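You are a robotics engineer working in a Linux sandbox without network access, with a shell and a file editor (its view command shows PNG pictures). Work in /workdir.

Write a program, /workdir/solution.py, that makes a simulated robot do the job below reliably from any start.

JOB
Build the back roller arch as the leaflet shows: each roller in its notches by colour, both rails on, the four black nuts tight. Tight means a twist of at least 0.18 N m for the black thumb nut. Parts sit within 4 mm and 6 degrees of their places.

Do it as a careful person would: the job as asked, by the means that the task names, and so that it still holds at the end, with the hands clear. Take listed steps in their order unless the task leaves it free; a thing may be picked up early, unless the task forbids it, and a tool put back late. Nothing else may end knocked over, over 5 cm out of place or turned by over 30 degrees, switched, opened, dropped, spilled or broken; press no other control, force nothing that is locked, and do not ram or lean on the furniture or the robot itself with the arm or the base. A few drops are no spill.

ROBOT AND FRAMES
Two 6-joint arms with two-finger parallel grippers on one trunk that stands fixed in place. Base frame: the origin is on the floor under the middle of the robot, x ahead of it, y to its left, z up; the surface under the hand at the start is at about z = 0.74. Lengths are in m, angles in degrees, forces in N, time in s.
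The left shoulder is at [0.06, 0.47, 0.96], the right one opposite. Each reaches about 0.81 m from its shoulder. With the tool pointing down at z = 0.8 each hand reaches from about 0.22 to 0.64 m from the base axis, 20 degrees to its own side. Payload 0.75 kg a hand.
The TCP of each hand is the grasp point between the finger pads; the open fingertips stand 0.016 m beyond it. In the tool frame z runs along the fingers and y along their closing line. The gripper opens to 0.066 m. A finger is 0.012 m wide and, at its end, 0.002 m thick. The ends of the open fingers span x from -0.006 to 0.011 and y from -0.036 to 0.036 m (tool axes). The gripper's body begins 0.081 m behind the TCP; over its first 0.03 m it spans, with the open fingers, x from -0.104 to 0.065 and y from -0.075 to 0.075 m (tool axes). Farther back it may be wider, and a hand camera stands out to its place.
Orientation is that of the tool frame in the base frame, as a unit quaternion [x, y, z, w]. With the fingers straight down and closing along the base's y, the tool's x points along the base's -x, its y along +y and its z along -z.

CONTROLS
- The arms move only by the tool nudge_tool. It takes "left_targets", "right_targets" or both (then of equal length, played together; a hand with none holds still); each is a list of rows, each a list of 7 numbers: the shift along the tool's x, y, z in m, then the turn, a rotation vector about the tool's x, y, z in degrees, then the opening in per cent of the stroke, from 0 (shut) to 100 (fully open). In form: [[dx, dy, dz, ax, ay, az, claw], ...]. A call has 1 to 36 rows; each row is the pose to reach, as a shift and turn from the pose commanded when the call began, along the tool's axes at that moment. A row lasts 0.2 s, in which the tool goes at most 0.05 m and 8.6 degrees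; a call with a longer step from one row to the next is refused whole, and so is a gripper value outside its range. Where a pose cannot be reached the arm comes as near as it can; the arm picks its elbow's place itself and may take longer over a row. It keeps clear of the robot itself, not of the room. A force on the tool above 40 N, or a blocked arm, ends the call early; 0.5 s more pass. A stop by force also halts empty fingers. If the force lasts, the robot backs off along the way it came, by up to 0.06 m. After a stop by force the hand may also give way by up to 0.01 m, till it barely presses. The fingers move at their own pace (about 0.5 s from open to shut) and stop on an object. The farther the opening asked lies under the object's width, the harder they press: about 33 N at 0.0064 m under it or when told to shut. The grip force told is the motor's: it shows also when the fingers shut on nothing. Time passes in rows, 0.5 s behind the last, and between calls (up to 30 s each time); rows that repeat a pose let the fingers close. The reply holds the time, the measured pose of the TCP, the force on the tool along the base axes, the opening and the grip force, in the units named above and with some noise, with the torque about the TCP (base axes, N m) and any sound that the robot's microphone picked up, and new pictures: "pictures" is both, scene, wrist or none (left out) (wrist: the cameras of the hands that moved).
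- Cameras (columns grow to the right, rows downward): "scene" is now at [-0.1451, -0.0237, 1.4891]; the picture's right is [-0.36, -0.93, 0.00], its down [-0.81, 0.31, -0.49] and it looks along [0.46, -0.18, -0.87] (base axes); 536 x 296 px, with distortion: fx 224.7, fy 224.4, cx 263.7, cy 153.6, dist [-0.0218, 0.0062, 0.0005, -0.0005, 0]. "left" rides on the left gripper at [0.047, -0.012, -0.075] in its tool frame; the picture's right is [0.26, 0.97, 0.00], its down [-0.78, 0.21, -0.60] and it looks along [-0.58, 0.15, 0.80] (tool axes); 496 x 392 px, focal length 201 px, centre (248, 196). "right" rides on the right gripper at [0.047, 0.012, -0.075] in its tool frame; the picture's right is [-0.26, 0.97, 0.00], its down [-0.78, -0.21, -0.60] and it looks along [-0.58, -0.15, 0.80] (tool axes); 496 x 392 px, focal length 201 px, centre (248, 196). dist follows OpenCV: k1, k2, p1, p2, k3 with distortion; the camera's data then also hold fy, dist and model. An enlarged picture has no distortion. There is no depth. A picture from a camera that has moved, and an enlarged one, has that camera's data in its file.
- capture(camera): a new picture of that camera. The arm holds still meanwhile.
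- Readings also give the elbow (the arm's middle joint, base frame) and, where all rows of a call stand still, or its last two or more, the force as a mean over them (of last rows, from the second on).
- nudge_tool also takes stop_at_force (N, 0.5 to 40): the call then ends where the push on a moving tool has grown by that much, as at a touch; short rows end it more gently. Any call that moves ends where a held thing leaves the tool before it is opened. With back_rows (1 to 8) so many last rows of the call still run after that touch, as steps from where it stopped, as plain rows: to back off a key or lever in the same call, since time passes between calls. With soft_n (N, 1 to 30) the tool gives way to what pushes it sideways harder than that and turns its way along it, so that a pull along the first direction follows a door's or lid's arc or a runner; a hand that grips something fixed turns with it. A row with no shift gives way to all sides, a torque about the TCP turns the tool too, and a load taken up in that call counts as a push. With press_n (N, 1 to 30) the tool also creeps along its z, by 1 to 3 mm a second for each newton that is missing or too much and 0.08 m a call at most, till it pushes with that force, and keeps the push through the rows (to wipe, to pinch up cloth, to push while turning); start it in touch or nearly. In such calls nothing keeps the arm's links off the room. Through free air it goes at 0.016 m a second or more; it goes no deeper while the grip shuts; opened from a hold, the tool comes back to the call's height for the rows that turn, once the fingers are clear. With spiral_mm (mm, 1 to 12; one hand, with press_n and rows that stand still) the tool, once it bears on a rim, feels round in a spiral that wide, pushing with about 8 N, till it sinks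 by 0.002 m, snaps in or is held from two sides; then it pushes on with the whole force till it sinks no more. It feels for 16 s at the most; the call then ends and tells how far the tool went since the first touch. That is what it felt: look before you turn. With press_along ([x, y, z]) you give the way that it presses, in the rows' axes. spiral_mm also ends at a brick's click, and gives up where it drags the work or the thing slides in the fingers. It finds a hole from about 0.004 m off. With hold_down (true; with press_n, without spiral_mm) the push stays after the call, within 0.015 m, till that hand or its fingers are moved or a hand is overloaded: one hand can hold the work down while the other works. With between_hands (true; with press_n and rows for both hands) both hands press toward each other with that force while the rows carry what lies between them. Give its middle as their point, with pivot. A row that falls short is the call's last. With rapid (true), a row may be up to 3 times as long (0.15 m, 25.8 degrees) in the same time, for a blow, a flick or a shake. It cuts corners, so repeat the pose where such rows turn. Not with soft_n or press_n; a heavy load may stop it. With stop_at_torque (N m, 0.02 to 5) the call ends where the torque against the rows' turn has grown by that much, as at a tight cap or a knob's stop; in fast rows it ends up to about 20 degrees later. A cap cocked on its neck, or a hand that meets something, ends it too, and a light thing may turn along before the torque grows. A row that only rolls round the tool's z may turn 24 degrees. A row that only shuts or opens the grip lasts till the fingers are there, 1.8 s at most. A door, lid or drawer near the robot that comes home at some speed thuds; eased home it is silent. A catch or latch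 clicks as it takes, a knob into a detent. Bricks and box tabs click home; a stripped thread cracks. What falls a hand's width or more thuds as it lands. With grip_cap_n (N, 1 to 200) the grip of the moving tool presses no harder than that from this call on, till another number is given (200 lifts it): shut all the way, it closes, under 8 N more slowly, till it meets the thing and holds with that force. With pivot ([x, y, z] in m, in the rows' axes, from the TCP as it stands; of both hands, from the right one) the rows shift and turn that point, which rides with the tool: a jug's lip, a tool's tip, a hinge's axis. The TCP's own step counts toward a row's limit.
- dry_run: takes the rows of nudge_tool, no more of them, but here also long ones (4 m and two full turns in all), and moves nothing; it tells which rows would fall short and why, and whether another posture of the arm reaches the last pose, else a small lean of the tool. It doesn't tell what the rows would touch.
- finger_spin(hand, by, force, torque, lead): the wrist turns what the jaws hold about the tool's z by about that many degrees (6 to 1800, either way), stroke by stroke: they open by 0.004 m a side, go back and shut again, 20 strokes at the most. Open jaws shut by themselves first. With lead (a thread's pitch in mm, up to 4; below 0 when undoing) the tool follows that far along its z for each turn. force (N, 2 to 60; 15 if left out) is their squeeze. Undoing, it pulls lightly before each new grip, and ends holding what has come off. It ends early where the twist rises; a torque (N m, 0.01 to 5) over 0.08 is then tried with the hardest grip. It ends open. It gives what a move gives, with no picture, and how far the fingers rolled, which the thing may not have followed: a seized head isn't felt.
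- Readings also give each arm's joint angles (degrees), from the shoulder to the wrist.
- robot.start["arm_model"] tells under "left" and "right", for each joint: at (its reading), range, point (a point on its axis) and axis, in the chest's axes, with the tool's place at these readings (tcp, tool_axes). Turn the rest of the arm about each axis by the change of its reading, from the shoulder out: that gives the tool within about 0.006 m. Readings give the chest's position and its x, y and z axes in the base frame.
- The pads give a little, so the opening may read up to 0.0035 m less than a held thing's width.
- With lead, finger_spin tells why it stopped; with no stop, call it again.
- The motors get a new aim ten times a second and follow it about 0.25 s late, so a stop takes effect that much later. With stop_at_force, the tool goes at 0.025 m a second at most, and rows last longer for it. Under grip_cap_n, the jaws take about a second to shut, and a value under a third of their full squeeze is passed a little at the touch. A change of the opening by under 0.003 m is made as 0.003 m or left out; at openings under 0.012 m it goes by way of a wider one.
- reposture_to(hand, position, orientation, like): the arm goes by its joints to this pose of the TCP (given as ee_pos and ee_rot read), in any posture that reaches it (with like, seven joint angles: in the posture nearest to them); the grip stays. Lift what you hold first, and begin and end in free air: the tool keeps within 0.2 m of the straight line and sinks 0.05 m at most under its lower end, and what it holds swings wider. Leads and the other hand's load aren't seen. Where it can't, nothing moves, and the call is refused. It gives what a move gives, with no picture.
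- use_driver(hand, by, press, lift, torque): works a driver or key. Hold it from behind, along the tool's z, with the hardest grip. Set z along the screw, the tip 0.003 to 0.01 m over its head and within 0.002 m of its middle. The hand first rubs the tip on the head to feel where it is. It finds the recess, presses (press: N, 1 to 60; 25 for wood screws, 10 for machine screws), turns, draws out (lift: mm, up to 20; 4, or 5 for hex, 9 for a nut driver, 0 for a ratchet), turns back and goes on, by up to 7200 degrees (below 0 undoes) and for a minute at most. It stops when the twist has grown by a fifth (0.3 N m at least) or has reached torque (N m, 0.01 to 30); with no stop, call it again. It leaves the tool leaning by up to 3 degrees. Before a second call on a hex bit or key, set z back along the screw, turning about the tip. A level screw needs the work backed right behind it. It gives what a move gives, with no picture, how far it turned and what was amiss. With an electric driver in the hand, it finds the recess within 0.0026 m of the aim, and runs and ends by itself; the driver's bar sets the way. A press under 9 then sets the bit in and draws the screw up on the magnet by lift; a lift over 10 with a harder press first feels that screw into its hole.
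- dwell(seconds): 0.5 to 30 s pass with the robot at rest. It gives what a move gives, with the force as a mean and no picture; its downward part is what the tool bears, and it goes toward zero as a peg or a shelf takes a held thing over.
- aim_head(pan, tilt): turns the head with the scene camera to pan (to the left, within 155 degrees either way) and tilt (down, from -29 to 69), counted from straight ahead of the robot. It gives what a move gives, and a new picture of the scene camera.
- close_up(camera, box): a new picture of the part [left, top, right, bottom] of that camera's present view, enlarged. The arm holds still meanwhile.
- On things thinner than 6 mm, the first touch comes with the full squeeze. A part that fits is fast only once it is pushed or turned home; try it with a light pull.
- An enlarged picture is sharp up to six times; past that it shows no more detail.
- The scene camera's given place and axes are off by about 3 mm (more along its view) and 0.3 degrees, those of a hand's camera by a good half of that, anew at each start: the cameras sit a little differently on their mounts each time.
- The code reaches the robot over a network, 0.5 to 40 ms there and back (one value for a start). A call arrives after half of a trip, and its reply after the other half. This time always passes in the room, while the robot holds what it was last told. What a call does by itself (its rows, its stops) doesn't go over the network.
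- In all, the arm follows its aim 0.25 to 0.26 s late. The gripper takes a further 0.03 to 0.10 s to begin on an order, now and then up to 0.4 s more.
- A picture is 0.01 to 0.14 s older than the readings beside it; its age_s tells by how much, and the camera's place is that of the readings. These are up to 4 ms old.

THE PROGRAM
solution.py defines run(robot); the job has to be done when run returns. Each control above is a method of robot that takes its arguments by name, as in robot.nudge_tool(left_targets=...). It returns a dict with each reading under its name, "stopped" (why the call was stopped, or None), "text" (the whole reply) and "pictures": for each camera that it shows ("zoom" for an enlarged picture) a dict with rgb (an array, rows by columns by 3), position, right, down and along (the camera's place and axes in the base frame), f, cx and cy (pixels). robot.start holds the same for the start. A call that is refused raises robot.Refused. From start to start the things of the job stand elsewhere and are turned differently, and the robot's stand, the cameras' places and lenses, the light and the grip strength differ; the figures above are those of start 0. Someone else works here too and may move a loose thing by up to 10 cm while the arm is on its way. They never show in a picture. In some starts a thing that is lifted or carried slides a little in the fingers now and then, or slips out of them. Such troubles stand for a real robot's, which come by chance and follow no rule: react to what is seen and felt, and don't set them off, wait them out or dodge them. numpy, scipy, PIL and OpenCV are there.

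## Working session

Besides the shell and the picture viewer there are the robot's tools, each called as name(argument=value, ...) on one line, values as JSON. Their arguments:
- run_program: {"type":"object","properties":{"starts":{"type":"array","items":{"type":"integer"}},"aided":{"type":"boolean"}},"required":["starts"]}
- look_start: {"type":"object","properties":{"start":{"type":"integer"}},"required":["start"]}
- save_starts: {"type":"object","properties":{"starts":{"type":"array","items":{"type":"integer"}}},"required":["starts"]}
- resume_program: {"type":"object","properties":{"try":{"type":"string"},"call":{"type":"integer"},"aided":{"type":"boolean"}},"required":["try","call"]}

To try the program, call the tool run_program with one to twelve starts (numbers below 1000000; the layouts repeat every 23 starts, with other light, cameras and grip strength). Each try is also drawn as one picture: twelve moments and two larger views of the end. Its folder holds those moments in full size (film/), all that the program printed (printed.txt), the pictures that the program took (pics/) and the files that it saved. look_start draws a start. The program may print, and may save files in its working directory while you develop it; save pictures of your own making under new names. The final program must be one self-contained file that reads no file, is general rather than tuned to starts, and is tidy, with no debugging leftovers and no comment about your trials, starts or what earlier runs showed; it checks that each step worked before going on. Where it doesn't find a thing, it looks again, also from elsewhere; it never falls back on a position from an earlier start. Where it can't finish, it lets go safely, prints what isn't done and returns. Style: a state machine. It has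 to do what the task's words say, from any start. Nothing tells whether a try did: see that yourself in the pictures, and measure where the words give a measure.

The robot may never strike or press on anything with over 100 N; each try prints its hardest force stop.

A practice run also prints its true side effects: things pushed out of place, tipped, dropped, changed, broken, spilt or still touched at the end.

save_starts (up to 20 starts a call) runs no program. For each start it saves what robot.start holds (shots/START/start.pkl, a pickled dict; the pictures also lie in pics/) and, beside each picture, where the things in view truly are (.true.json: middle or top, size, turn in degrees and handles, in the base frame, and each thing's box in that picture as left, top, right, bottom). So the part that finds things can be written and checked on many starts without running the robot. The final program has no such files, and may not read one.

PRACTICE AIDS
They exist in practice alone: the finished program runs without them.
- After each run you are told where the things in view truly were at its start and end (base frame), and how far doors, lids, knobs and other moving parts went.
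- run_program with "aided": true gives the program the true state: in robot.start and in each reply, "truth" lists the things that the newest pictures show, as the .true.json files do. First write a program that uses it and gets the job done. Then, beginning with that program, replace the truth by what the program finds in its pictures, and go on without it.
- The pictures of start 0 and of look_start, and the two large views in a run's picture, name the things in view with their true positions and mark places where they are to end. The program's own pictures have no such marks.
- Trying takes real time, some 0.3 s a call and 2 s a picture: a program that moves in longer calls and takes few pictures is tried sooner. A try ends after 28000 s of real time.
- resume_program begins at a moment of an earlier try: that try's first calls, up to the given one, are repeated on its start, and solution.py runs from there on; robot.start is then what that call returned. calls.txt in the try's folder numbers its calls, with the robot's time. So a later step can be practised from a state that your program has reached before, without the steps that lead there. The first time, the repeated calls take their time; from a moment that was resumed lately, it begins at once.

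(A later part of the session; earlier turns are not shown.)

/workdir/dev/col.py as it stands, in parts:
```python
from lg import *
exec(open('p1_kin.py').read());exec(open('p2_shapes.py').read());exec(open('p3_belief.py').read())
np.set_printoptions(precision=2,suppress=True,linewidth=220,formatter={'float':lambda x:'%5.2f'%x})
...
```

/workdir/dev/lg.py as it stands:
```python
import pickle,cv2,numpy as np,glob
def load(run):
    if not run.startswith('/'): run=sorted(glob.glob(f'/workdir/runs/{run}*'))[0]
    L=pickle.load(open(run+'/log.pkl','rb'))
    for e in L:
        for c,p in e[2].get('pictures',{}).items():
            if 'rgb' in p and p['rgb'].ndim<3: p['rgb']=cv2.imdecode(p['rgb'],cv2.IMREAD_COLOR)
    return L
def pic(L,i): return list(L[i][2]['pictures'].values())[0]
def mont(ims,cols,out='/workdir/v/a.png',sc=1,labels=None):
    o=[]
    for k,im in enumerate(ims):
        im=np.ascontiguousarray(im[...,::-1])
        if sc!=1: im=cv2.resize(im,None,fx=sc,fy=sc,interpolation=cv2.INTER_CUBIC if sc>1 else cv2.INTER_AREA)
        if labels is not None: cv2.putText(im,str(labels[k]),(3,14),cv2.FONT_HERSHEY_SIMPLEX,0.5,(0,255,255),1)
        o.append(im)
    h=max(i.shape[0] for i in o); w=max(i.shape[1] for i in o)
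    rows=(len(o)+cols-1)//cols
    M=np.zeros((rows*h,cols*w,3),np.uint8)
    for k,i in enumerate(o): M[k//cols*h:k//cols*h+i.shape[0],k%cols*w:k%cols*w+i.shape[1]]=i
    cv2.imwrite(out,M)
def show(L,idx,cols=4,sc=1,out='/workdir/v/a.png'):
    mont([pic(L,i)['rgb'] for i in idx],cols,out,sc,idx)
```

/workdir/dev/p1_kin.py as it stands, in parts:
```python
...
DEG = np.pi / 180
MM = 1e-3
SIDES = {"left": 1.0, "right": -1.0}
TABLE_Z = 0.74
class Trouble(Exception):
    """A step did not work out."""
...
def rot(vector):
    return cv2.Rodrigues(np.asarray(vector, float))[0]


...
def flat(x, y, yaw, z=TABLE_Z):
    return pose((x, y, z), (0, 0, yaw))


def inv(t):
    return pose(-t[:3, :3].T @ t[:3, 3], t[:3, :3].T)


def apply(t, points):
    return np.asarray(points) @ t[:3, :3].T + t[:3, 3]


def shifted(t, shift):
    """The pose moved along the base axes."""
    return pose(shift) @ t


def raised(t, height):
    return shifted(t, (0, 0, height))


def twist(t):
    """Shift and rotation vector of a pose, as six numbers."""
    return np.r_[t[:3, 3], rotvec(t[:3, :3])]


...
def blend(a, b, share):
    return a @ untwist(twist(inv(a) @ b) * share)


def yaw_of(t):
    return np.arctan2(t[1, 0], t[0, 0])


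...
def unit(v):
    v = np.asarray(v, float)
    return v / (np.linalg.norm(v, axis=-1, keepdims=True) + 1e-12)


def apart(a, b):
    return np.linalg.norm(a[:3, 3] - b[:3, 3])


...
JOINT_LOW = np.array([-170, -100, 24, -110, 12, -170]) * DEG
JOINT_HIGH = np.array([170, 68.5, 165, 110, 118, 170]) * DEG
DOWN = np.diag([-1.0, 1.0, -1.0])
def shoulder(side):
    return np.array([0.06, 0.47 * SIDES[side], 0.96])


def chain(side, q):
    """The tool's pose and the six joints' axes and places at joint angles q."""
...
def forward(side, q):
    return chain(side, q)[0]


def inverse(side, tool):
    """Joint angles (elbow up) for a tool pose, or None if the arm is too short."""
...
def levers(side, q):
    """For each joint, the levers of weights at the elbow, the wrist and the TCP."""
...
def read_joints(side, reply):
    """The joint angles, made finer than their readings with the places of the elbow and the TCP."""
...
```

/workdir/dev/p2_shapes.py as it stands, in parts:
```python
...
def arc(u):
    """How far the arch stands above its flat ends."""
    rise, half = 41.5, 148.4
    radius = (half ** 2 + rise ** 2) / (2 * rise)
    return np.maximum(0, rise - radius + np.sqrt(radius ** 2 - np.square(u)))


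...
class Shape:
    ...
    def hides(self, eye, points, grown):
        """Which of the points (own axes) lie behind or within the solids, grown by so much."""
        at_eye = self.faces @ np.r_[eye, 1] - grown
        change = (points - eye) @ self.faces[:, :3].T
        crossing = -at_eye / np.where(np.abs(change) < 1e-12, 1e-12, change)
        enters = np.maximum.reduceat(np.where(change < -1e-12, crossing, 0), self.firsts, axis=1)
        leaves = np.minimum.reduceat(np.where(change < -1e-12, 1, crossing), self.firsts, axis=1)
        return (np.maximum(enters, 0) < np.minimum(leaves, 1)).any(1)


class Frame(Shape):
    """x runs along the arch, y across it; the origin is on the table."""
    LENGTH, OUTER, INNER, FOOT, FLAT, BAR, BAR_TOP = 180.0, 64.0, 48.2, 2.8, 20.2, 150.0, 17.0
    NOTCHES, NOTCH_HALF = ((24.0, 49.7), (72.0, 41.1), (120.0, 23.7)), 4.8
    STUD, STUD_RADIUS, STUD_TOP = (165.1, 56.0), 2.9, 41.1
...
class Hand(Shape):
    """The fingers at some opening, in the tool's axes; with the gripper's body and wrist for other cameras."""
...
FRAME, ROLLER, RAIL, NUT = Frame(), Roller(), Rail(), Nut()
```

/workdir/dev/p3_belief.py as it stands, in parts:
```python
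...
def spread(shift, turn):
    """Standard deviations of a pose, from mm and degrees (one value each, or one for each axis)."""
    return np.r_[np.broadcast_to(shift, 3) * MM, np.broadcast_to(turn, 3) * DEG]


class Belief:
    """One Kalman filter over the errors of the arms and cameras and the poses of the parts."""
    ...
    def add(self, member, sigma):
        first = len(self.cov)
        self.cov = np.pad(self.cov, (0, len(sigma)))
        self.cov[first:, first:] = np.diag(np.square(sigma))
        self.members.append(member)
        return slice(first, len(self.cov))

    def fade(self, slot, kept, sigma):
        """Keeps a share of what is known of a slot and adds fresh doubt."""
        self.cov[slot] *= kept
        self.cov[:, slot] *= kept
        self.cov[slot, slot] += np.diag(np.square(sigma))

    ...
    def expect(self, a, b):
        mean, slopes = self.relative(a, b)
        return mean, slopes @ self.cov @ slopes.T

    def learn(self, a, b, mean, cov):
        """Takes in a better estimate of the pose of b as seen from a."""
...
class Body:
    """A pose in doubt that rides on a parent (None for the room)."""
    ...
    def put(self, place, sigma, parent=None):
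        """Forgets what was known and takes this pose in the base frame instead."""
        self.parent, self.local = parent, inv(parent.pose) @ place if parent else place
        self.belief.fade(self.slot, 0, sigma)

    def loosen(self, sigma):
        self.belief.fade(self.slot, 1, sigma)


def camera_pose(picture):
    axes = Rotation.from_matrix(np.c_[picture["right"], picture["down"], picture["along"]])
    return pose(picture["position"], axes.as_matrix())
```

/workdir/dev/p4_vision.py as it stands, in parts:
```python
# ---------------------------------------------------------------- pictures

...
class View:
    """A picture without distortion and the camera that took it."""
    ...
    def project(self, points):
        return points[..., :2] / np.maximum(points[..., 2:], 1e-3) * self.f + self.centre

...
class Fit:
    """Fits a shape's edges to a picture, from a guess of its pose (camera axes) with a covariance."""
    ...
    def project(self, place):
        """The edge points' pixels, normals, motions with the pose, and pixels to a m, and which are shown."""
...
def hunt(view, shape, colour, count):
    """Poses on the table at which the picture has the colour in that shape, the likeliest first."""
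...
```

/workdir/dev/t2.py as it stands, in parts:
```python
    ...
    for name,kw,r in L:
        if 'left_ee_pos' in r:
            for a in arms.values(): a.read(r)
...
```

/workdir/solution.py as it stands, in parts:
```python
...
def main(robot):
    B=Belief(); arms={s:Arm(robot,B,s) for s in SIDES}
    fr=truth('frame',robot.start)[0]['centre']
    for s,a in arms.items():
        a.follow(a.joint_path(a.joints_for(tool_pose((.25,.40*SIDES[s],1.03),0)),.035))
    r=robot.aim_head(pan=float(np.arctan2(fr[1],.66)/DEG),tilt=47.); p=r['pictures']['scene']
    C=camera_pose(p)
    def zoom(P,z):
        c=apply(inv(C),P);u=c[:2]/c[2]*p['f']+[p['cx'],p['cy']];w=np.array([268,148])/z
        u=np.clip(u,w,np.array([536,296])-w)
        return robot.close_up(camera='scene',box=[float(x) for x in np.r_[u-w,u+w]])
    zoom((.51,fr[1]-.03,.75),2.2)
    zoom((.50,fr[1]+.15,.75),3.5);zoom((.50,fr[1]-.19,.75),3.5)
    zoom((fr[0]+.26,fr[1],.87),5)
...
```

View /workdir/v/a.png

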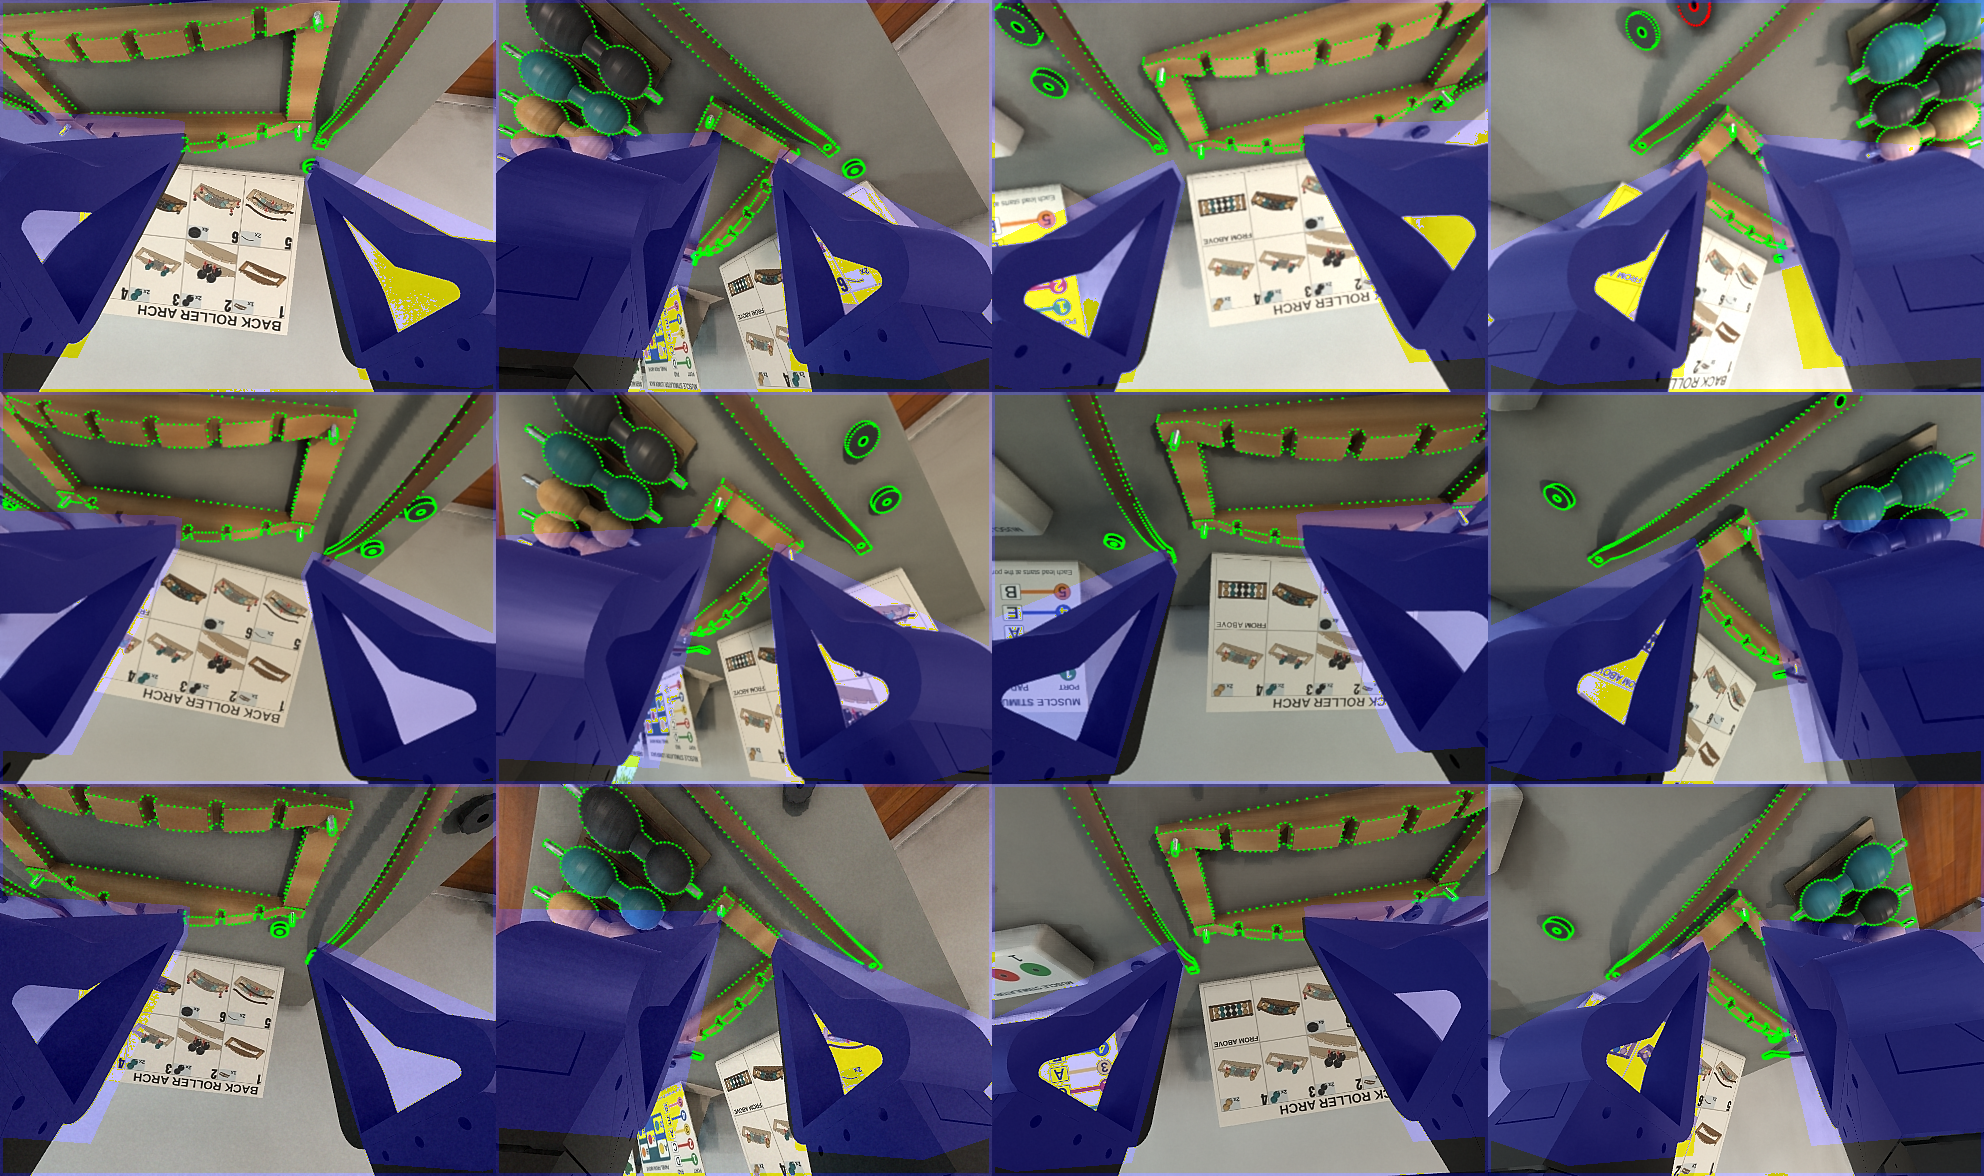

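```bash
cd /workdir/dev; cat > p5_arm.py <<'EOF'
# ---------------------------------------------------------------- arms

OPEN = 0.066
TIP = 0.016
CLEAR_Z = TABLE_Z + 0.135
PLAY = 0.05 * DEG
STIFFNESS = np.array([1.0, 1.0, 1.0, 0.4, 0.4, 0.3]) / DEG


def friction(side, q):
    """How far each aim must lead its joint to bear the weight, and how much more to move it either way."""
    lever = levers(side, q)
    load = lever[1] @ (2.17, 0.07, 0.83)
    sag = np.array([0.07, 0.35 - load, 0, -0.45 - 1.6 * lever[3, 2], -0.15 - 1.2 * lever[4, 2], 0.18])
    return sag * DEG, np.array([0.17, 0.23 + 0.68 * load, 0.38, 0.13, 0.17, 0.15]) * DEG


def eased(steps):
    """Shares of a way, with shorter steps at both ends."""
    count = int(np.ceil(steps)) + (2 if steps > 2 else 0) or 1
    sizes = np.minimum(np.minimum(np.arange(1, count + 1), np.arange(count, 0, -1)), 3)
    return np.cumsum(sizes) / sizes.sum()


def tool_pose(position, heading, pitch=0.0, roll=0.0):
    """The fingers point down and the camera toward the heading; pitch and roll swing the fingers ahead and left."""
    return pose(position, rot((0, 0, heading)) @ rot((roll, 0, 0)) @ rot((0, -pitch, 0)) @ DOWN)


class Arm:
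    """One arm. Its pose is the true one, as far as the cameras have shown how it differs from the readings."""

    def __init__(self, call, start, belief, side):
        self.call, self.belief, self.side = call, belief, side
        self.base = Body(belief, spread(1.5, 0.1), pose(shoulder(side)))
        self.errors = np.zeros(15)  # six joint offsets, six shares of play, three flexes under weight
        self.slot = belief.add(self, np.r_[np.array([0.8, 0.8, 1, 3, 2, 3]) * DEG, [PLAY] * 6, [0.7 * DEG] * 3])
        self.q = read_joints(side, start)
        self.read(start)
        mount = inv(forward(side, self.q)) @ camera_pose(start["pictures"][side])
        self.camera = Body(belief, spread(2, 0.25), mount, self)
        self.aim = forward(side, self.q)
        self.claw, self.load = OPEN, 0.0
        self.bias, self.extra_band = np.zeros(6), np.zeros(6)

    # where it is

    def read(self, reply):
        q = read_joints(self.side, reply)
        kept = np.exp(-np.abs(q - self.q).sum() / (25 * DEG))
        self.errors[6:12] *= kept
        self.belief.fade(slice(self.slot.start + 6, self.slot.start + 12), kept, [PLAY * np.sqrt(1 - kept ** 2)] * 6)
        self.q, self.gap = q, reply[self.side + "_finger_gap"]

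    def error_slopes(self, q):
        return np.hstack([np.eye(6), np.eye(6), np.diag(levers(self.side, q)[:, 2])[:, [1, 2, 4]]])

    def misplacement(self):
        return self.base.pose @ pose(-shoulder(self.side))

    def pose_at(self, q):
        return self.misplacement() @ forward(self.side, q + self.error_slopes(q) @ self.errors)

    @property
    def pose(self):
        return self.pose_at(self.q)

    def state(self):
        by_error = self.error_slopes(self.q)
        _, axes, places = chain(self.side, self.q + by_error @ self.errors)
        slopes = self.base.state()[1]
        slopes[:, self.slot] = np.vstack([np.cross(places, axes).T, axes.T]) @ by_error
        return self.pose, slopes

    def correct(self, step):
        self.errors += step

    def joints_for(self, tool):
        """The readings at which the tool truly has this pose, or None if it can't be reached."""
        true = inverse(self.side, inv(self.misplacement()) @ tool)
        if true is None:
            return None
        q = true - self.error_slopes(true) @ self.errors
        q = true - self.error_slopes(q) @ self.errors
        return q if (q > JOINT_LOW).all() and (q < JOINT_HIGH).all() else None

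    def strain(self, *tools):
        """How near the worst of these poses is to the end of the arm's reach: 0 if well within, inf if beyond."""
        joints = [self.joints_for(tool) for tool in tools]
        if any(q is None for q in joints):
            return np.inf
        room = np.minimum(joints - JOINT_LOW, JOINT_HIGH - joints).min(0) / DEG
        return np.square(np.maximum(0, 1 - room / (5, 5, 24, 12, 12, 12))).sum()

    def reach(self, tool):
        q = self.joints_for(tool)
        if q is None:
            raise Trouble("a pose is out of reach")
        return q

    # how it is driven

    def aim_for(self, q, way=0, push=(0, 0, 0)):
        """The aim that brings the joints to q, moving them the given ways, and presses with the given force."""
        sag, band = friction(self.side, q)
        tool, axes, places = chain(self.side, q)
        lead = np.cross(axes, tool[:3, 3] - places) @ np.add(push, (0, 0, self.load)) / STIFFNESS
        return forward(self.side, q + sag + self.bias + (band + self.extra_band) * way + lead)

    def send(self, aims, **options):
        """Plays these aims, putting in more rows where a step is too long."""
        filled = [self.aim]
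        for aim in aims:
            last = filled[-1]
            step = twist(inv(last) @ aim)
            count = int(max(np.linalg.norm(step[:3]) / 0.045, np.linalg.norm(step[3:]) / (8 * DEG))) + 1
            filled += [blend(last, aim, (k + 1) / count) for k in range(count)]
        for first in range(1, len(filled), 36):
            back, self.aim = inv(self.aim), filled[first:first + 36][-1]
            rows = [[*np.round(twist(back @ aim) / [1, 1, 1, DEG, DEG, DEG], 7).tolist(), 100 * self.claw / OPEN]
                    for aim in filled[first:first + 36]]
            self.call("nudge_tool", pictures="none", **{self.side + "_targets": rows}, **options)

    def follow(self, path, free=True, push=(0, 0, 0)):
        """Takes the joints along a path, lets them come to rest and eases off; in free air it learns from the miss."""
        start = self.q
        ways = np.clip(np.diff([start] + list(path), axis=0) / (0.04 * DEG), -1, 1)
        aims = [self.aim_for(q, way) for q, way in zip(path, ways)]
        self.send(aims + [self.aim_for(path[-1], ways[-1], push)] * 2 + [self.aim_for(path[-1], 0, push)])
        if free:
            moved = (self.q - start) * ways[-1] > 0.05 * DEG
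            miss = np.clip(path[-1] - self.q, -0.6 * DEG, 0.6 * DEG) * (moved | (np.abs(ways[-1]) == 1))
            self.bias += 0.3 * miss
            self.extra_band += 0.08 * miss * ways[-1]

    def straight(self, start, end, step):
        """Joint readings along a straight way of the tool."""
        way = twist(inv(start) @ end)
        length = max(np.linalg.norm(way[:3]), 0.25 * np.linalg.norm(way[3:]))
        return [self.reach(blend(start, end, share)) for share in eased(length / step)]

    def swing(self, start, end, step=0.035):
        """A straight way in the joints, in which the tool goes about one step a row."""
        turn = np.abs(end - start)
        length = max(apart(forward(self.side, end), forward(self.side, start)), 0.55 * turn[:3].max(), 0.2 * turn.sum())
        return [start + (end - start) * share for share in eased(length / step)]

    def go(self, target, step=0.01, **how):
        self.follow(self.straight(self.pose, target, step), **how)

    def above(self, tool):
        """The pose over this one that is clear of everything on the table, drawn in if the arm is too short."""
        high = raised(tool, max(0, CLEAR_Z - tool[2, 3]))
        inward = unit((shoulder(self.side) - high[:3, 3]) * (1, 1, 0))
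        for drawn_in in np.arange(0, 0.08, 0.005):
            if self.strain(shifted(high, drawn_in * inward)) < 0.6:
                return shifted(high, drawn_in * inward)
        return high

    def travel(self, target, step=0.035):
        """Goes up, across and down to the target."""
        out, over = self.above(self.pose), self.above(target)
        path = self.straight(self.pose, out, 0.02) if apart(self.pose, out) > 0.002 else [self.q]
        path += self.swing(path[-1], self.reach(over), step)
        self.follow(path + (self.straight(over, target, 0.02) if apart(over, target) > 0.002 else []))

    def settle(self, target, within, tries=8):
        """Corrects till the tool is within so many m of the target sideways (three times that in height)."""
        for _ in range(tries):
            if np.linalg.norm((target[:3, 3] - self.pose[:3, 3]) * (1, 1, 0.33)) < within:
                return True
            goal = self.reach(target)
            self.follow([np.where(np.abs(goal - self.q) > within * np.array([1, 1.5, 1, 2, 2, 4]), goal, self.q)])
        return False

    def set_claw(self, opening, rows=2, **options):
        self.claw = float(np.clip(opening, 0, OPEN))
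        self.send([self.aim] * rows, **options)


EOF
cat > p6_bench.py <<'EOF'
# ---------------------------------------------------------------- the bench: parts and cameras

SURE = 0.5
ON_TABLE = {FRAME: spread((4, 4, 0.3), (0.15, 0.1, 2)), RAIL: spread((4, 4, 0.4), (1, 0.1, 2)),
            ROLLER: spread((4, 4, 2.5), (2, 0.3, 6)), NUT: spread((4, 4, 0.3), (0.5, 0.5, 1))}


class Part(Body):
    def __init__(self, belief, name, shape, colour):
        super().__init__(belief, ON_TABLE[shape])
        self.name, self.shape, self.colour = name, shape, colour
        self.found, self.seat = False, None


class Bench:
    """Keeps track of the arms and the parts."""

    def __init__(self, robot):
        self.robot, self.belief = robot, Belief()
        self.arms = {side: Arm(self.call, robot.start, self.belief, side) for side in SIDES}
        self.head = Body(self.belief, spread(0.01, 0.001))
        self.scene_camera = Body(self.belief, spread((3, 3, 5), 0.3), parent=self.head)
        self.frame = Part(self.belief, "frame", FRAME, "wood")
        self.rollers = [Part(self.belief, colour + " roller", ROLLER, colour) for colour in 2 * ("teal", "beige", "black")]
        self.rails = [Part(self.belief, "rail", RAIL, "brown") for _ in range(2)]
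        self.nuts = [Part(self.belief, "nut", NUT, "black") for _ in range(4)]
        self.parts = [self.frame] + self.rollers + self.rails + self.nuts

    def call(self, control, **arguments):
        reply = getattr(self.robot, control)(**arguments)
        if "left_ee_pos" in reply:
            for arm in self.arms.values():
                arm.read(reply)
        return reply

    # pictures

    def aim_head(self, pan, tilt=47.0):
        self.overview = self.call("aim_head", pan=float(pan), tilt=float(tilt))["pictures"]["scene"]
        self.head.local = camera_pose(self.overview)

    def scene_view(self, point, zoom):
        """An enlarged picture of the scene camera round a point."""
        seen = apply(inv(self.scene_camera.pose), point)
        size = np.array(self.overview["rgb"].shape[1::-1])
        half = size / 2 / zoom
        middle = seen[:2] / seen[2] * self.overview["f"] + (self.overview["cx"], self.overview["cy"])
        middle = np.clip(middle, half, size - half)
        reply = self.call("close_up", camera="scene", box=np.r_[middle - half, middle + half].tolist())
        return View(reply["pictures"]["zoom"], self.scene_camera)

    def hand_view(self, arm):
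        return View(self.call("capture", camera=arm.side)["pictures"][arm.side], arm.camera, Hand(arm.gap))

    # fitting

    def fit(self, view, part, slack=0):
        others = [(other.shape, other.pose) for other in self.parts if other.found and other is not part]
        others += [(Hand(arm.gap, whole=True), arm.pose) for arm in self.arms.values() if arm.camera is not view.camera]
        guess, cov = self.belief.expect(view.camera, part)
        return Fit(view, part.shape, part.colour, guess, cov + np.eye(6) * np.square(slack),
                   [(shape, inv(place) @ part.pose) for shape, place in others])

    def observe(self, view, part, slack=None):
        """Learns a part's pose from a view, allowing that it has shifted by the slack. Gives the fit."""
        fit = self.fit(view, part)
        if slack is not None:
            wide = self.fit(view, part, slack)
            if wide.quality > max(SURE, fit.quality + 0.04):
                part.loosen(slack)
                fit = wide
        if fit.quality > SURE:
            self.belief.learn(view.camera, part, fit.pose, fit.cov)
        return fit

    def search(self, view):
        """Looks through a view for the parts whose places aren't known."""
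        for kind in dict.fromkeys((part.shape, part.colour) for part in self.parts if not part.found):
            missing = [part for part in self.parts if (part.shape, part.colour) == kind and not part.found]
            finds = []
            for place in hunt(view, *kind, 4 + 3 * len(missing)):
                missing[0].put(place, ON_TABLE[kind[0]])
                fit = self.fit(view, missing[0])
                if fit.quality > 0.56 and fit.count > 40:
                    finds.append((fit.quality, view.camera.pose @ fit.pose))
            for _, place in sorted(finds, key=lambda find: -find[0]):
                if missing and self.vacant(kind[0], place):
                    missing[0].put(place, ON_TABLE[kind[0]])
                    missing[0].found = self.observe(view, missing[0]).quality > SURE
                    missing = [part for part in missing if not part.found]

    def vacant(self, shape, place):
        """Whether a part could be there without running through a known one."""
        spots = apply(place, shape.spots)
        return not any(part.shape.holds(apply(inv(part.pose), spots)).mean() > 0.15 for part in self.parts if part.found)

    def park(self, arm):
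        arm.travel(tool_pose((0.24, 0.44 * SIDES[arm.side], 1.05), -0.2 * SIDES[arm.side]))

    def survey(self):
        for arm in self.arms.values():
            self.park(arm)
        self.aim_head(0)
        self.search(self.scene_view((0.52, -0.03, TABLE_Z), 2.2))
        middle = self.frame.pose[:3, 3]
        for side in SIDES.values():
            view = self.scene_view((0.52, middle[1] + 0.16 * side, TABLE_Z), 3.3)
            for part in self.parts:
                if part.found:
                    self.observe(view, part)
            self.search(view)


EOF
python3 - <<'EOF'
s=open('p2_shapes.py').read()
s=s.replace('''        return (np.maximum(enters, 0) < np.minimum(leaves, 1)).any(1)
''','''        return (np.maximum(enters, 0) < np.minimum(leaves, 1)).any(1)

    def holds(self, points, grown=0.0):
        """Which of the points (own axes) lie within the solids, grown by so much."""
        heights = points @ self.faces[:, :3].T + self.faces[:, 3]
        return (np.maximum.reduceat(heights, self.firsts, axis=1) < grown).any(1)
''')
open('p2_shapes.py','w').write(s)
EOF
cat > devlog.py <<'EOF'


# ---------------------------------------------------------------- DEV ONLY
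import pickle, time, traceback
np.set_printoptions(precision=2, suppress=True, linewidth=200)
class Log:
    def __init__(s,robot):
        s.robot=robot; s.start=robot.start; s.Refused=robot.Refused; s.log=[('start',{},s.strip(robot.start))]; s.n=0; s.notes=[]; s.last=robot.start; s.t=0
    def strip(s,r):
        r=dict(r); r['pictures']={c:{k:(v if k!='rgb' else cv2.imencode('.png',v)[1]) for k,v in p.items()} for c,p in (r.get('pictures') or {}).items()}; return r
    def __getattr__(s,name):
        def f(**kw):
            r=getattr(s.robot,name)(**kw); s.n+=1; s.last=r; s.t=r.get('t',s.t)
            if r.get('stopped'): print('   !! stopped',s.n,r['stopped'])
            s.log.append((name,kw,s.strip(r))); return r
        return f
    def save(s): pickle.dump(s.log,open('log.pkl','wb')); pickle.dump(s.notes,open('notes.pkl','wb'))
LOG=None
def say(*a): print(f'[{LOG.n} t{LOG.t:.0f}]',*[f'{x:.2f}' if isinstance(x,float) else x for x in a])
def truth(name,r=None): return [t for t in (r or LOG.last).get('truth',[]) if name in t['name']]
def mmdeg(T): return twist(T)/[MM,MM,MM,DEG,DEG,DEG]
_obs=Bench.observe
def _observe(self,view,part,slack=None):
    before=inv(view.camera.pose)@part.pose
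    fit=_obs(self,view,part,slack)
    if fit.count:
        px,_,_,_,sh=fit.project(fit.pose)
        LOG.notes.append(('fit',LOG.n,part.name,fit.quality,fit.count,px[sh].astype(np.float32),mmdeg(inv(before)@fit.pose),np.sqrt(np.diag(fit.cov))/[MM,MM,MM,DEG,DEG,DEG]))
    return fit
Bench.observe=_observe
def run(robot):
    global LOG
    LOG=robot=Log(robot)
    try: main(robot)
    except Exception: traceback.print_exc(file=__import__('sys').stdout)
    finally: robot.save()
EOF
cat >> lg.py <<'EOF'
def notes(run):
    if not run.startswith('/'): run=sorted(glob.glob(f'/workdir/runs/{run}*'))[0]
    return pickle.load(open(run+'/notes.pkl','rb'))
def over(run,idx=None,cols=4,sc=1,dots=True,out='/workdir/v/a.png',pr=False):
    L=load(run);N=notes(run);ims=[]
    allp=[i for i,e in enumerate(L) if e[0] in('capture','close_up')]
    if idx is None: idx=allp
    elif isinstance(idx,tuple): idx=[i for i in allp if idx[0]<=i<=idx[1]]
    for i in idx:
        im=pic(L,i)['rgb'];im=cv2.resize(im,None,fx=sc,fy=sc,interpolation=cv2.INTER_CUBIC if sc>=1 else cv2.INTER_AREA);y=28
        for n in N:
            if n[0]=='fit' and n[1]==i:
                col=(0,255,0) if n[3]>.5 else (255,0,0)
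                if pr: print(i,n[2],round(n[3],2),n[4],n[6].round(1),n[7].round(2))
                if dots:
                    for u in n[5]*sc-.5: cv2.circle(im,(int(u[0]*16),int(u[1]*16)),8,col,-1,cv2.LINE_AA,4)
                    cv2.putText(im,f'{n[2][:7]} {n[3]:.2f}',(3,y),cv2.FONT_HERSHEY_SIMPLEX,0.38,col,1);y+=12
        ims.append(im)
    mont(ims,cols,out,1,idx)
if __name__=='__main__':
    import sys;np.set_printoptions(suppress=True,linewidth=200)
    over(sys.argv[1],*[eval(a) for a in sys.argv[2:]])
EOF
cat > mk.sh <<'EOF'
#!/bin/bash
cd /workdir/dev; cat p1_kin.py p2_shapes.py p3_belief.py p4_vision.py p5_arm.py p6_bench.py $(ls p7*.py p8*.py 2>/dev/null) devlog.py $1 > ../solution.py; python3 -c "import sys;sys.path.insert(0,'..');import solution"
EOF
chmod +x mk.sh
cat > e7.py <<'EOF'
def main(robot):
    b=Bench(robot);b.survey()
    say([p.name for p in b.parts if not p.found])
    F=b.frame.pose
    if F[1,0]<0: b.frame.local=F@pose(turn=(0,0,np.pi));F=b.frame.pose   # x toward left, y toward the robot
    arm=b.arms['right'];k=-1
    # frame pull
    def wall(F,u,pitch): return F@tool_pose((u*MM,.056,(20.2+arc(u)-14)*MM+TIP*np.cos(pitch)),np.pi/2-k*np.pi/2+np.pi,pitch)@pose((0,0,0))
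    def wall(F,u,pitch): return F@tool_pose((u*MM,.056,(20.2+arc(u)-14)*MM),(np.pi if k>0 else 0),pitch)@pose((0,0,-TIP))
    opts=[(arm.strain(wall(F,u,p*DEG),raised(wall(F,u,p*DEG),.05))*3+p/30+abs(u)/96,u,p) for u in (0,48*k,96*k) for p in range(0,40,5)]
    _,u,p=min(opts);say('wall',u,p)
    arm.claw=.045
    arm.travel(raised(wall(F,u,p*DEG),.07))
    for h in (.03,0):
        v=b.hand_view(arm);f=b.observe(v,b.frame)
        for r in b.rollers+b.rails+b.nuts:
            if r.found: b.observe(v,r)
        T=raised(wall(b.frame.pose,u,p*DEG),h);arm.go(T);say(f.quality,mmdeg(inv(T)@arm.pose))
    arm.set_claw(0,4);say('gap',arm.gap*1000)
    b.observe(b.hand_view(arm),b.frame,spread((3,3,1),2))
    F=b.frame.pose
    xr=np.mean([r.pose[0,3] for r in b.rollers if r.found])
    G=flat(xr+.138,F[1,3],np.pi/2);say('frame from',F[:3,3]*1000,yaw_of(F)/DEG,'to',G[:3,3]*1000)
    b.frame.put(F,spread((2,2,1),2),arm)
    T=G@inv(b.frame.local);arm.go(T,.008,free=False);say(mmdeg(inv(T)@arm.pose))
    b.observe(b.hand_view(arm),b.frame,spread((4,4,2),4));say(mmdeg(inv(G)@b.frame.pose))
    arm.go(arm.pose,free=False)
    arm.set_claw(.026,3)
    F=b.frame.pose;b.frame.put(flat(F[0,3],F[1,3],yaw_of(F)),ON_TABLE[FRAME])
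    arm.go(raised(arm.pose,.06));b.observe(b.hand_view(arm),b.frame);say(mmdeg(inv(G)@b.frame.pose))
    # rollers
    def ball(R,pitch,roll=0,deep=.006):
        ax=R[:3,1]*np.sign(R[0,1])
        return tool_pose(R[:3,3]-.026*ax,np.arctan2(ax[1],ax[0]),pitch,roll)@pose((0,0,deep-TIP))
    for col,(u,floor),pitch in zip(('black','teal','beige'),FRAME.NOTCHES,(15,25,10)):
        r=min((r for r in b.rollers if r.colour==col and r.found),key=lambda r:r.pose[1,3]);pitch*=DEG
        arm.claw=.053
        arm.travel(raised(ball(r.pose,pitch),.08))
        for h in (.035,0):
            v=b.hand_view(arm)
            for o in [b.frame]+b.rollers:
                if o.found: b.observe(v,o)
            T=raised(ball(r.pose,pitch),h);arm.go(T)
            if h: arm.settle(T,.001)
            say(col,mmdeg(inv(T)@arm.pose))
        b.observe(b.hand_view(arm),r,spread(2,3))
        arm.set_claw(0,4);say('gap',arm.gap*1000)
        r.put(r.pose,spread(1.5,(3,.1,3)),arm);say('before',mmdeg(r.local))
        b0=arm.bias.copy();T=raised(arm.pose,.07);arm.go(T);say('lift',mmdeg(inv(T)@arm.pose),(arm.bias-b0)/DEG)
        f=b.observe(b.hand_view(arm),r,spread(3,(10,.1,10)));say('held',f.quality,mmdeg(r.local))
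        def place(roll):
            S=b.frame.pose@pose((k*u*MM,0,(floor+3.9)*MM))
            T=ball(S,pitch,roll);H=T@r.local
            ax=S[:3,1]*np.sign(S[:3,1]@H[:3,1]);T[:3,:3]=rot(np.cross(H[:3,1],ax))@T[:3,:3]
            return shifted(T,S[:3,3]-(T@r.local)[:3,3])
        _,roll=min((arm.strain(place(a*DEG),raised(place(a*DEG),.05))*3+abs(a-15)/30,a) for a in range(0,40,5));say('roll',roll);roll*=DEG
        arm.travel(raised(place(roll),.05))
        for h in (.018,.003):
            v=b.hand_view(arm);f=b.observe(v,r,spread(1.5,(4,.1,4)));g=b.observe(v,b.frame,spread((3,3,.1),(.05,.05,1)))
            T=raised(place(roll),h);arm.go(T,.006,free=h>.01)
            if h>.01: arm.settle(T,.001)
            say(f.quality,g.quality,mmdeg(inv(T)@arm.pose))
        v=b.hand_view(arm);f=b.observe(v,r,spread(1.5,(4,.1,4)));g=b.observe(v,b.frame,spread((3,3,.1),(.05,.05,1)))
        say('in frame',mmdeg(inv(b.frame.pose)@r.pose))
        b.scene_view(r.pose[:3,3],6)
        arm.set_claw(.050,3)
        r.put(b.frame.pose@pose((k*u*MM,0,(floor+3.9)*MM)),spread(1.5,(1,.1,1)),b.frame)
        arm.go(raised(arm.pose,.06))
        v=b.hand_view(arm);g=b.observe(v,b.frame,spread((3,3,.1),(.05,.05,1)));f=b.observe(v,r,spread(5,(5,.1,5)))
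        say('placed',f.quality,mmdeg(r.local))
    b.park(arm)
EOF
./mk.sh e7.py
```

```text
(no output)
```

run_program(starts=[1])

```text
start 1: the program ran to its end; ended at 145 s after 82 calls; force stops 0; side effects: none; picture: runs/011_start1/film.png
truly, at the start (base frame, m): roller frame middle [0.574, -0.106, 0.771], turned -89.0 degrees; beige roller middle [0.364, -0.069, 0.768], turned -90.0 degrees; teal roller middle [0.365, -0.237, 0.768], turned -90.0 degrees; black roller middle [0.363, 0.043, 0.768], turned -90.0 degrees; black roller middle [0.364, -0.181, 0.768], turned -90.0 degrees; teal roller middle [0.363, -0.013, 0.768], turned -90.0 degrees; beige roller middle [0.364, -0.125, 0.768], turned -90.0 degrees; curved keeper rail middle [0.513, 0.114, 0.765], turned 3.0 degrees; curved keeper rail middle [0.494, -0.358, 0.765], turned -13.0 degrees; black thumb nut middle [0.484, 0.171, 0.747], turned 135.0 degrees; black thumb nut middle [0.628, 0.167, 0.747], turned 179.0 degrees; black thumb nut middle [0.433, -0.444, 0.747], turned 111.0 degrees; black thumb nut middle [0.63, -0.45, 0.747], turned 137.0 degrees; ribbed roller rest middle [0.364, -0.097, 0.745], turned -90.0 degrees; green plug middle [0.405, -0.518, 0.747], turned -90.0 degrees; orange plug middle [0.44, -0.518, 0.747], turned -90.0 degrees
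truly, at the end (base frame, m): roller frame middle [0.511, -0.106, 0.771], turned -91.0 degrees; beige roller middle [0.364, -0.069, 0.768], turned -90.0 degrees; teal roller middle [0.511, -0.177, 0.785], turned -91.0 degrees; black roller middle [0.363, 0.043, 0.768], turned -90.0 degrees; black roller middle [0.511, -0.129, 0.793], turned -91.0 degrees; teal roller middle [0.363, -0.013, 0.768], turned -90.0 degrees; beige roller middle [0.51, -0.226, 0.767], turned -91.0 degrees; curved keeper rail middle [0.513, 0.114, 0.765], turned 3.0 degrees; curved keeper rail middle [0.494, -0.358, 0.765], turned -13.0 degrees; black thumb nut middle [0.484, 0.171, 0.747], turned 135.0 degrees; black thumb nut middle [0.628, 0.167, 0.747], turned 179.0 degrees; black thumb nut middle [0.433, -0.444, 0.747], turned 111.0 degrees; black thumb nut middle [0.63, -0.45, 0.747], turned 137.0 degrees; blue plug middle [0.335, -0.518, 0.747], turned -90.0 degrees; yellow plug middle [0.37, -0.518, 0.747], turned -90.0 degrees; green plug middle [0.405, -0.518, 0.747], turned -90.0 degrees
[6 t13] []
[6 t13] wall 0 5
[9 t28] 0.83 [-0.41 -2.49 -4.44  0.73  0.11 -0.25]
[11 t31] 0.76 [-0.13 -0.77 -3.85  0.22  0.18  0.19]
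[12 t32] gap 15.70
[13 t32] frame from [ 565.9  -104.53  740.67] 91.03 to [ 494.88 -104.53  740.  ]
[14 t36] [ 3.21 -5.46 -0.55  0.59  0.03  0.68]
[15 t36] [-3.54 -5.54  0.44 -0.02 -0.76 -0.95]
[19 t42] [-4.24 -6.48 -0.08 -0.   -0.03 -1.37]
[22 t51] black [ 0.02 -0.75 -0.2  -0.11 -0.25  0.1 ]
[24 t54] black [ 0.46 -0.39 -0.88  0.1   0.   -0.17]
[26 t56] gap 42.80
[26 t56] before [ -23.66    1.79   14.52 -117.78 -120.06   16.51]
[27 t58] lift [ 0.59 -1.37  1.1   0.24  0.1   0.03] [ 0.   -0.02 -0.05  0.03 -0.01 -0.03]
[28 t58] held 0.81 [ -25.11    1.18   14.9  -119.1  -118.85   16.74]
[28 t58] roll 15
[31 t66] 0.82 0.82 [ 0.36 -0.58  0.31  0.15  0.16  0.1 ]
[33 t69] 0.84 0.83 [ 0.52 -0.21  0.82  0.08  0.08  0.22]
[34 t69] in frame [-24.09   0.56  55.     1.36 -15.25  -0.11]
[38 t73] placed 0.67 [-23.38  -0.36  52.02  -1.55  -0.    -0.61]
[42 t83] teal [-0.25 -0.45  0.47  0.15  0.07  0.16]
[44 t85] teal [ 1.17 -2.32  0.09  0.3   0.22 -0.05]
[46 t87] gap 42.30
[46 t87] before [ -25.09    2.88   19.58 -116.24 -111.5    25.66]
[47 t90] lift [ 0.67 -0.64  0.29  0.11  0.07 -0.15] [ 0.   -0.01 -0.03  0.   -0.01  0.02]
[48 t90] held 0.86 [ -25.84    2.35   19.73 -116.22 -110.36   26.68]
[48 t90] roll 10
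[55 t103] 0.83 0.84 [-0.7   0.05 -0.06 -0.04 -0.11 -0.27]
[57 t105] 0.84 0.80 [-2.    0.29 -1.99  0.01 -0.15  0.44]
[58 t105] in frame [-72.64  -0.72  50.38  -0.05 -10.35  -0.43]
[62 t110] placed 0.81 [-71.8   -0.27  46.19   0.88  -0.    -0.58]
[65 t116] beige [-0.79 -0.16  0.18  0.16 -0.14 -0.09]
[67 t119] beige [-1.33 -0.45 -0.52  0.22 -0.23  0.15]
[69 t121] gap 42.80
[69 t121] before [ -23.11    0.28   15.36 -121.82 -121.52   11.66]
[70 t124] lift [ 0.2  -0.55  1.51  0.16 -0.04  0.08] [ 0.   -0.04 -0.03  0.06  0.03 -0.07]
[71 t124] held 0.84 [ -24.08    0.64   15.47 -121.84 -122.08   11.08]
[71 t124] roll 15
[74 t132] 0.85 0.80 [ 0.09  0.03  0.32 -0.01  0.17  0.19]
[76 t135] 0.87 0.76 [-1.77  1.24 -1.28 -0.22 -0.17  0.34]
[77 t135] in frame [-119.46   -1.39   32.34   -0.02  -15.43   -0.3 ]
[81 t139] placed 0.76 [-120.05   -0.64   29.61    1.18    0.     -0.49]
```

```bash
cd /workdir/dev; python3 lg.py 011 "[8,13,15,25,28,32,34,35,38,58,59,81]" 4 1 False; ls ../runs/011_start1/film
```

```text
00_0s.png
01_13s.png
02_25s.png
03_36s.png
04_49s.png
05_63s.png
06_79s.png
07_94s.png
08_106s.png
09_121s.png
10_136s.png
11_145s.png
```

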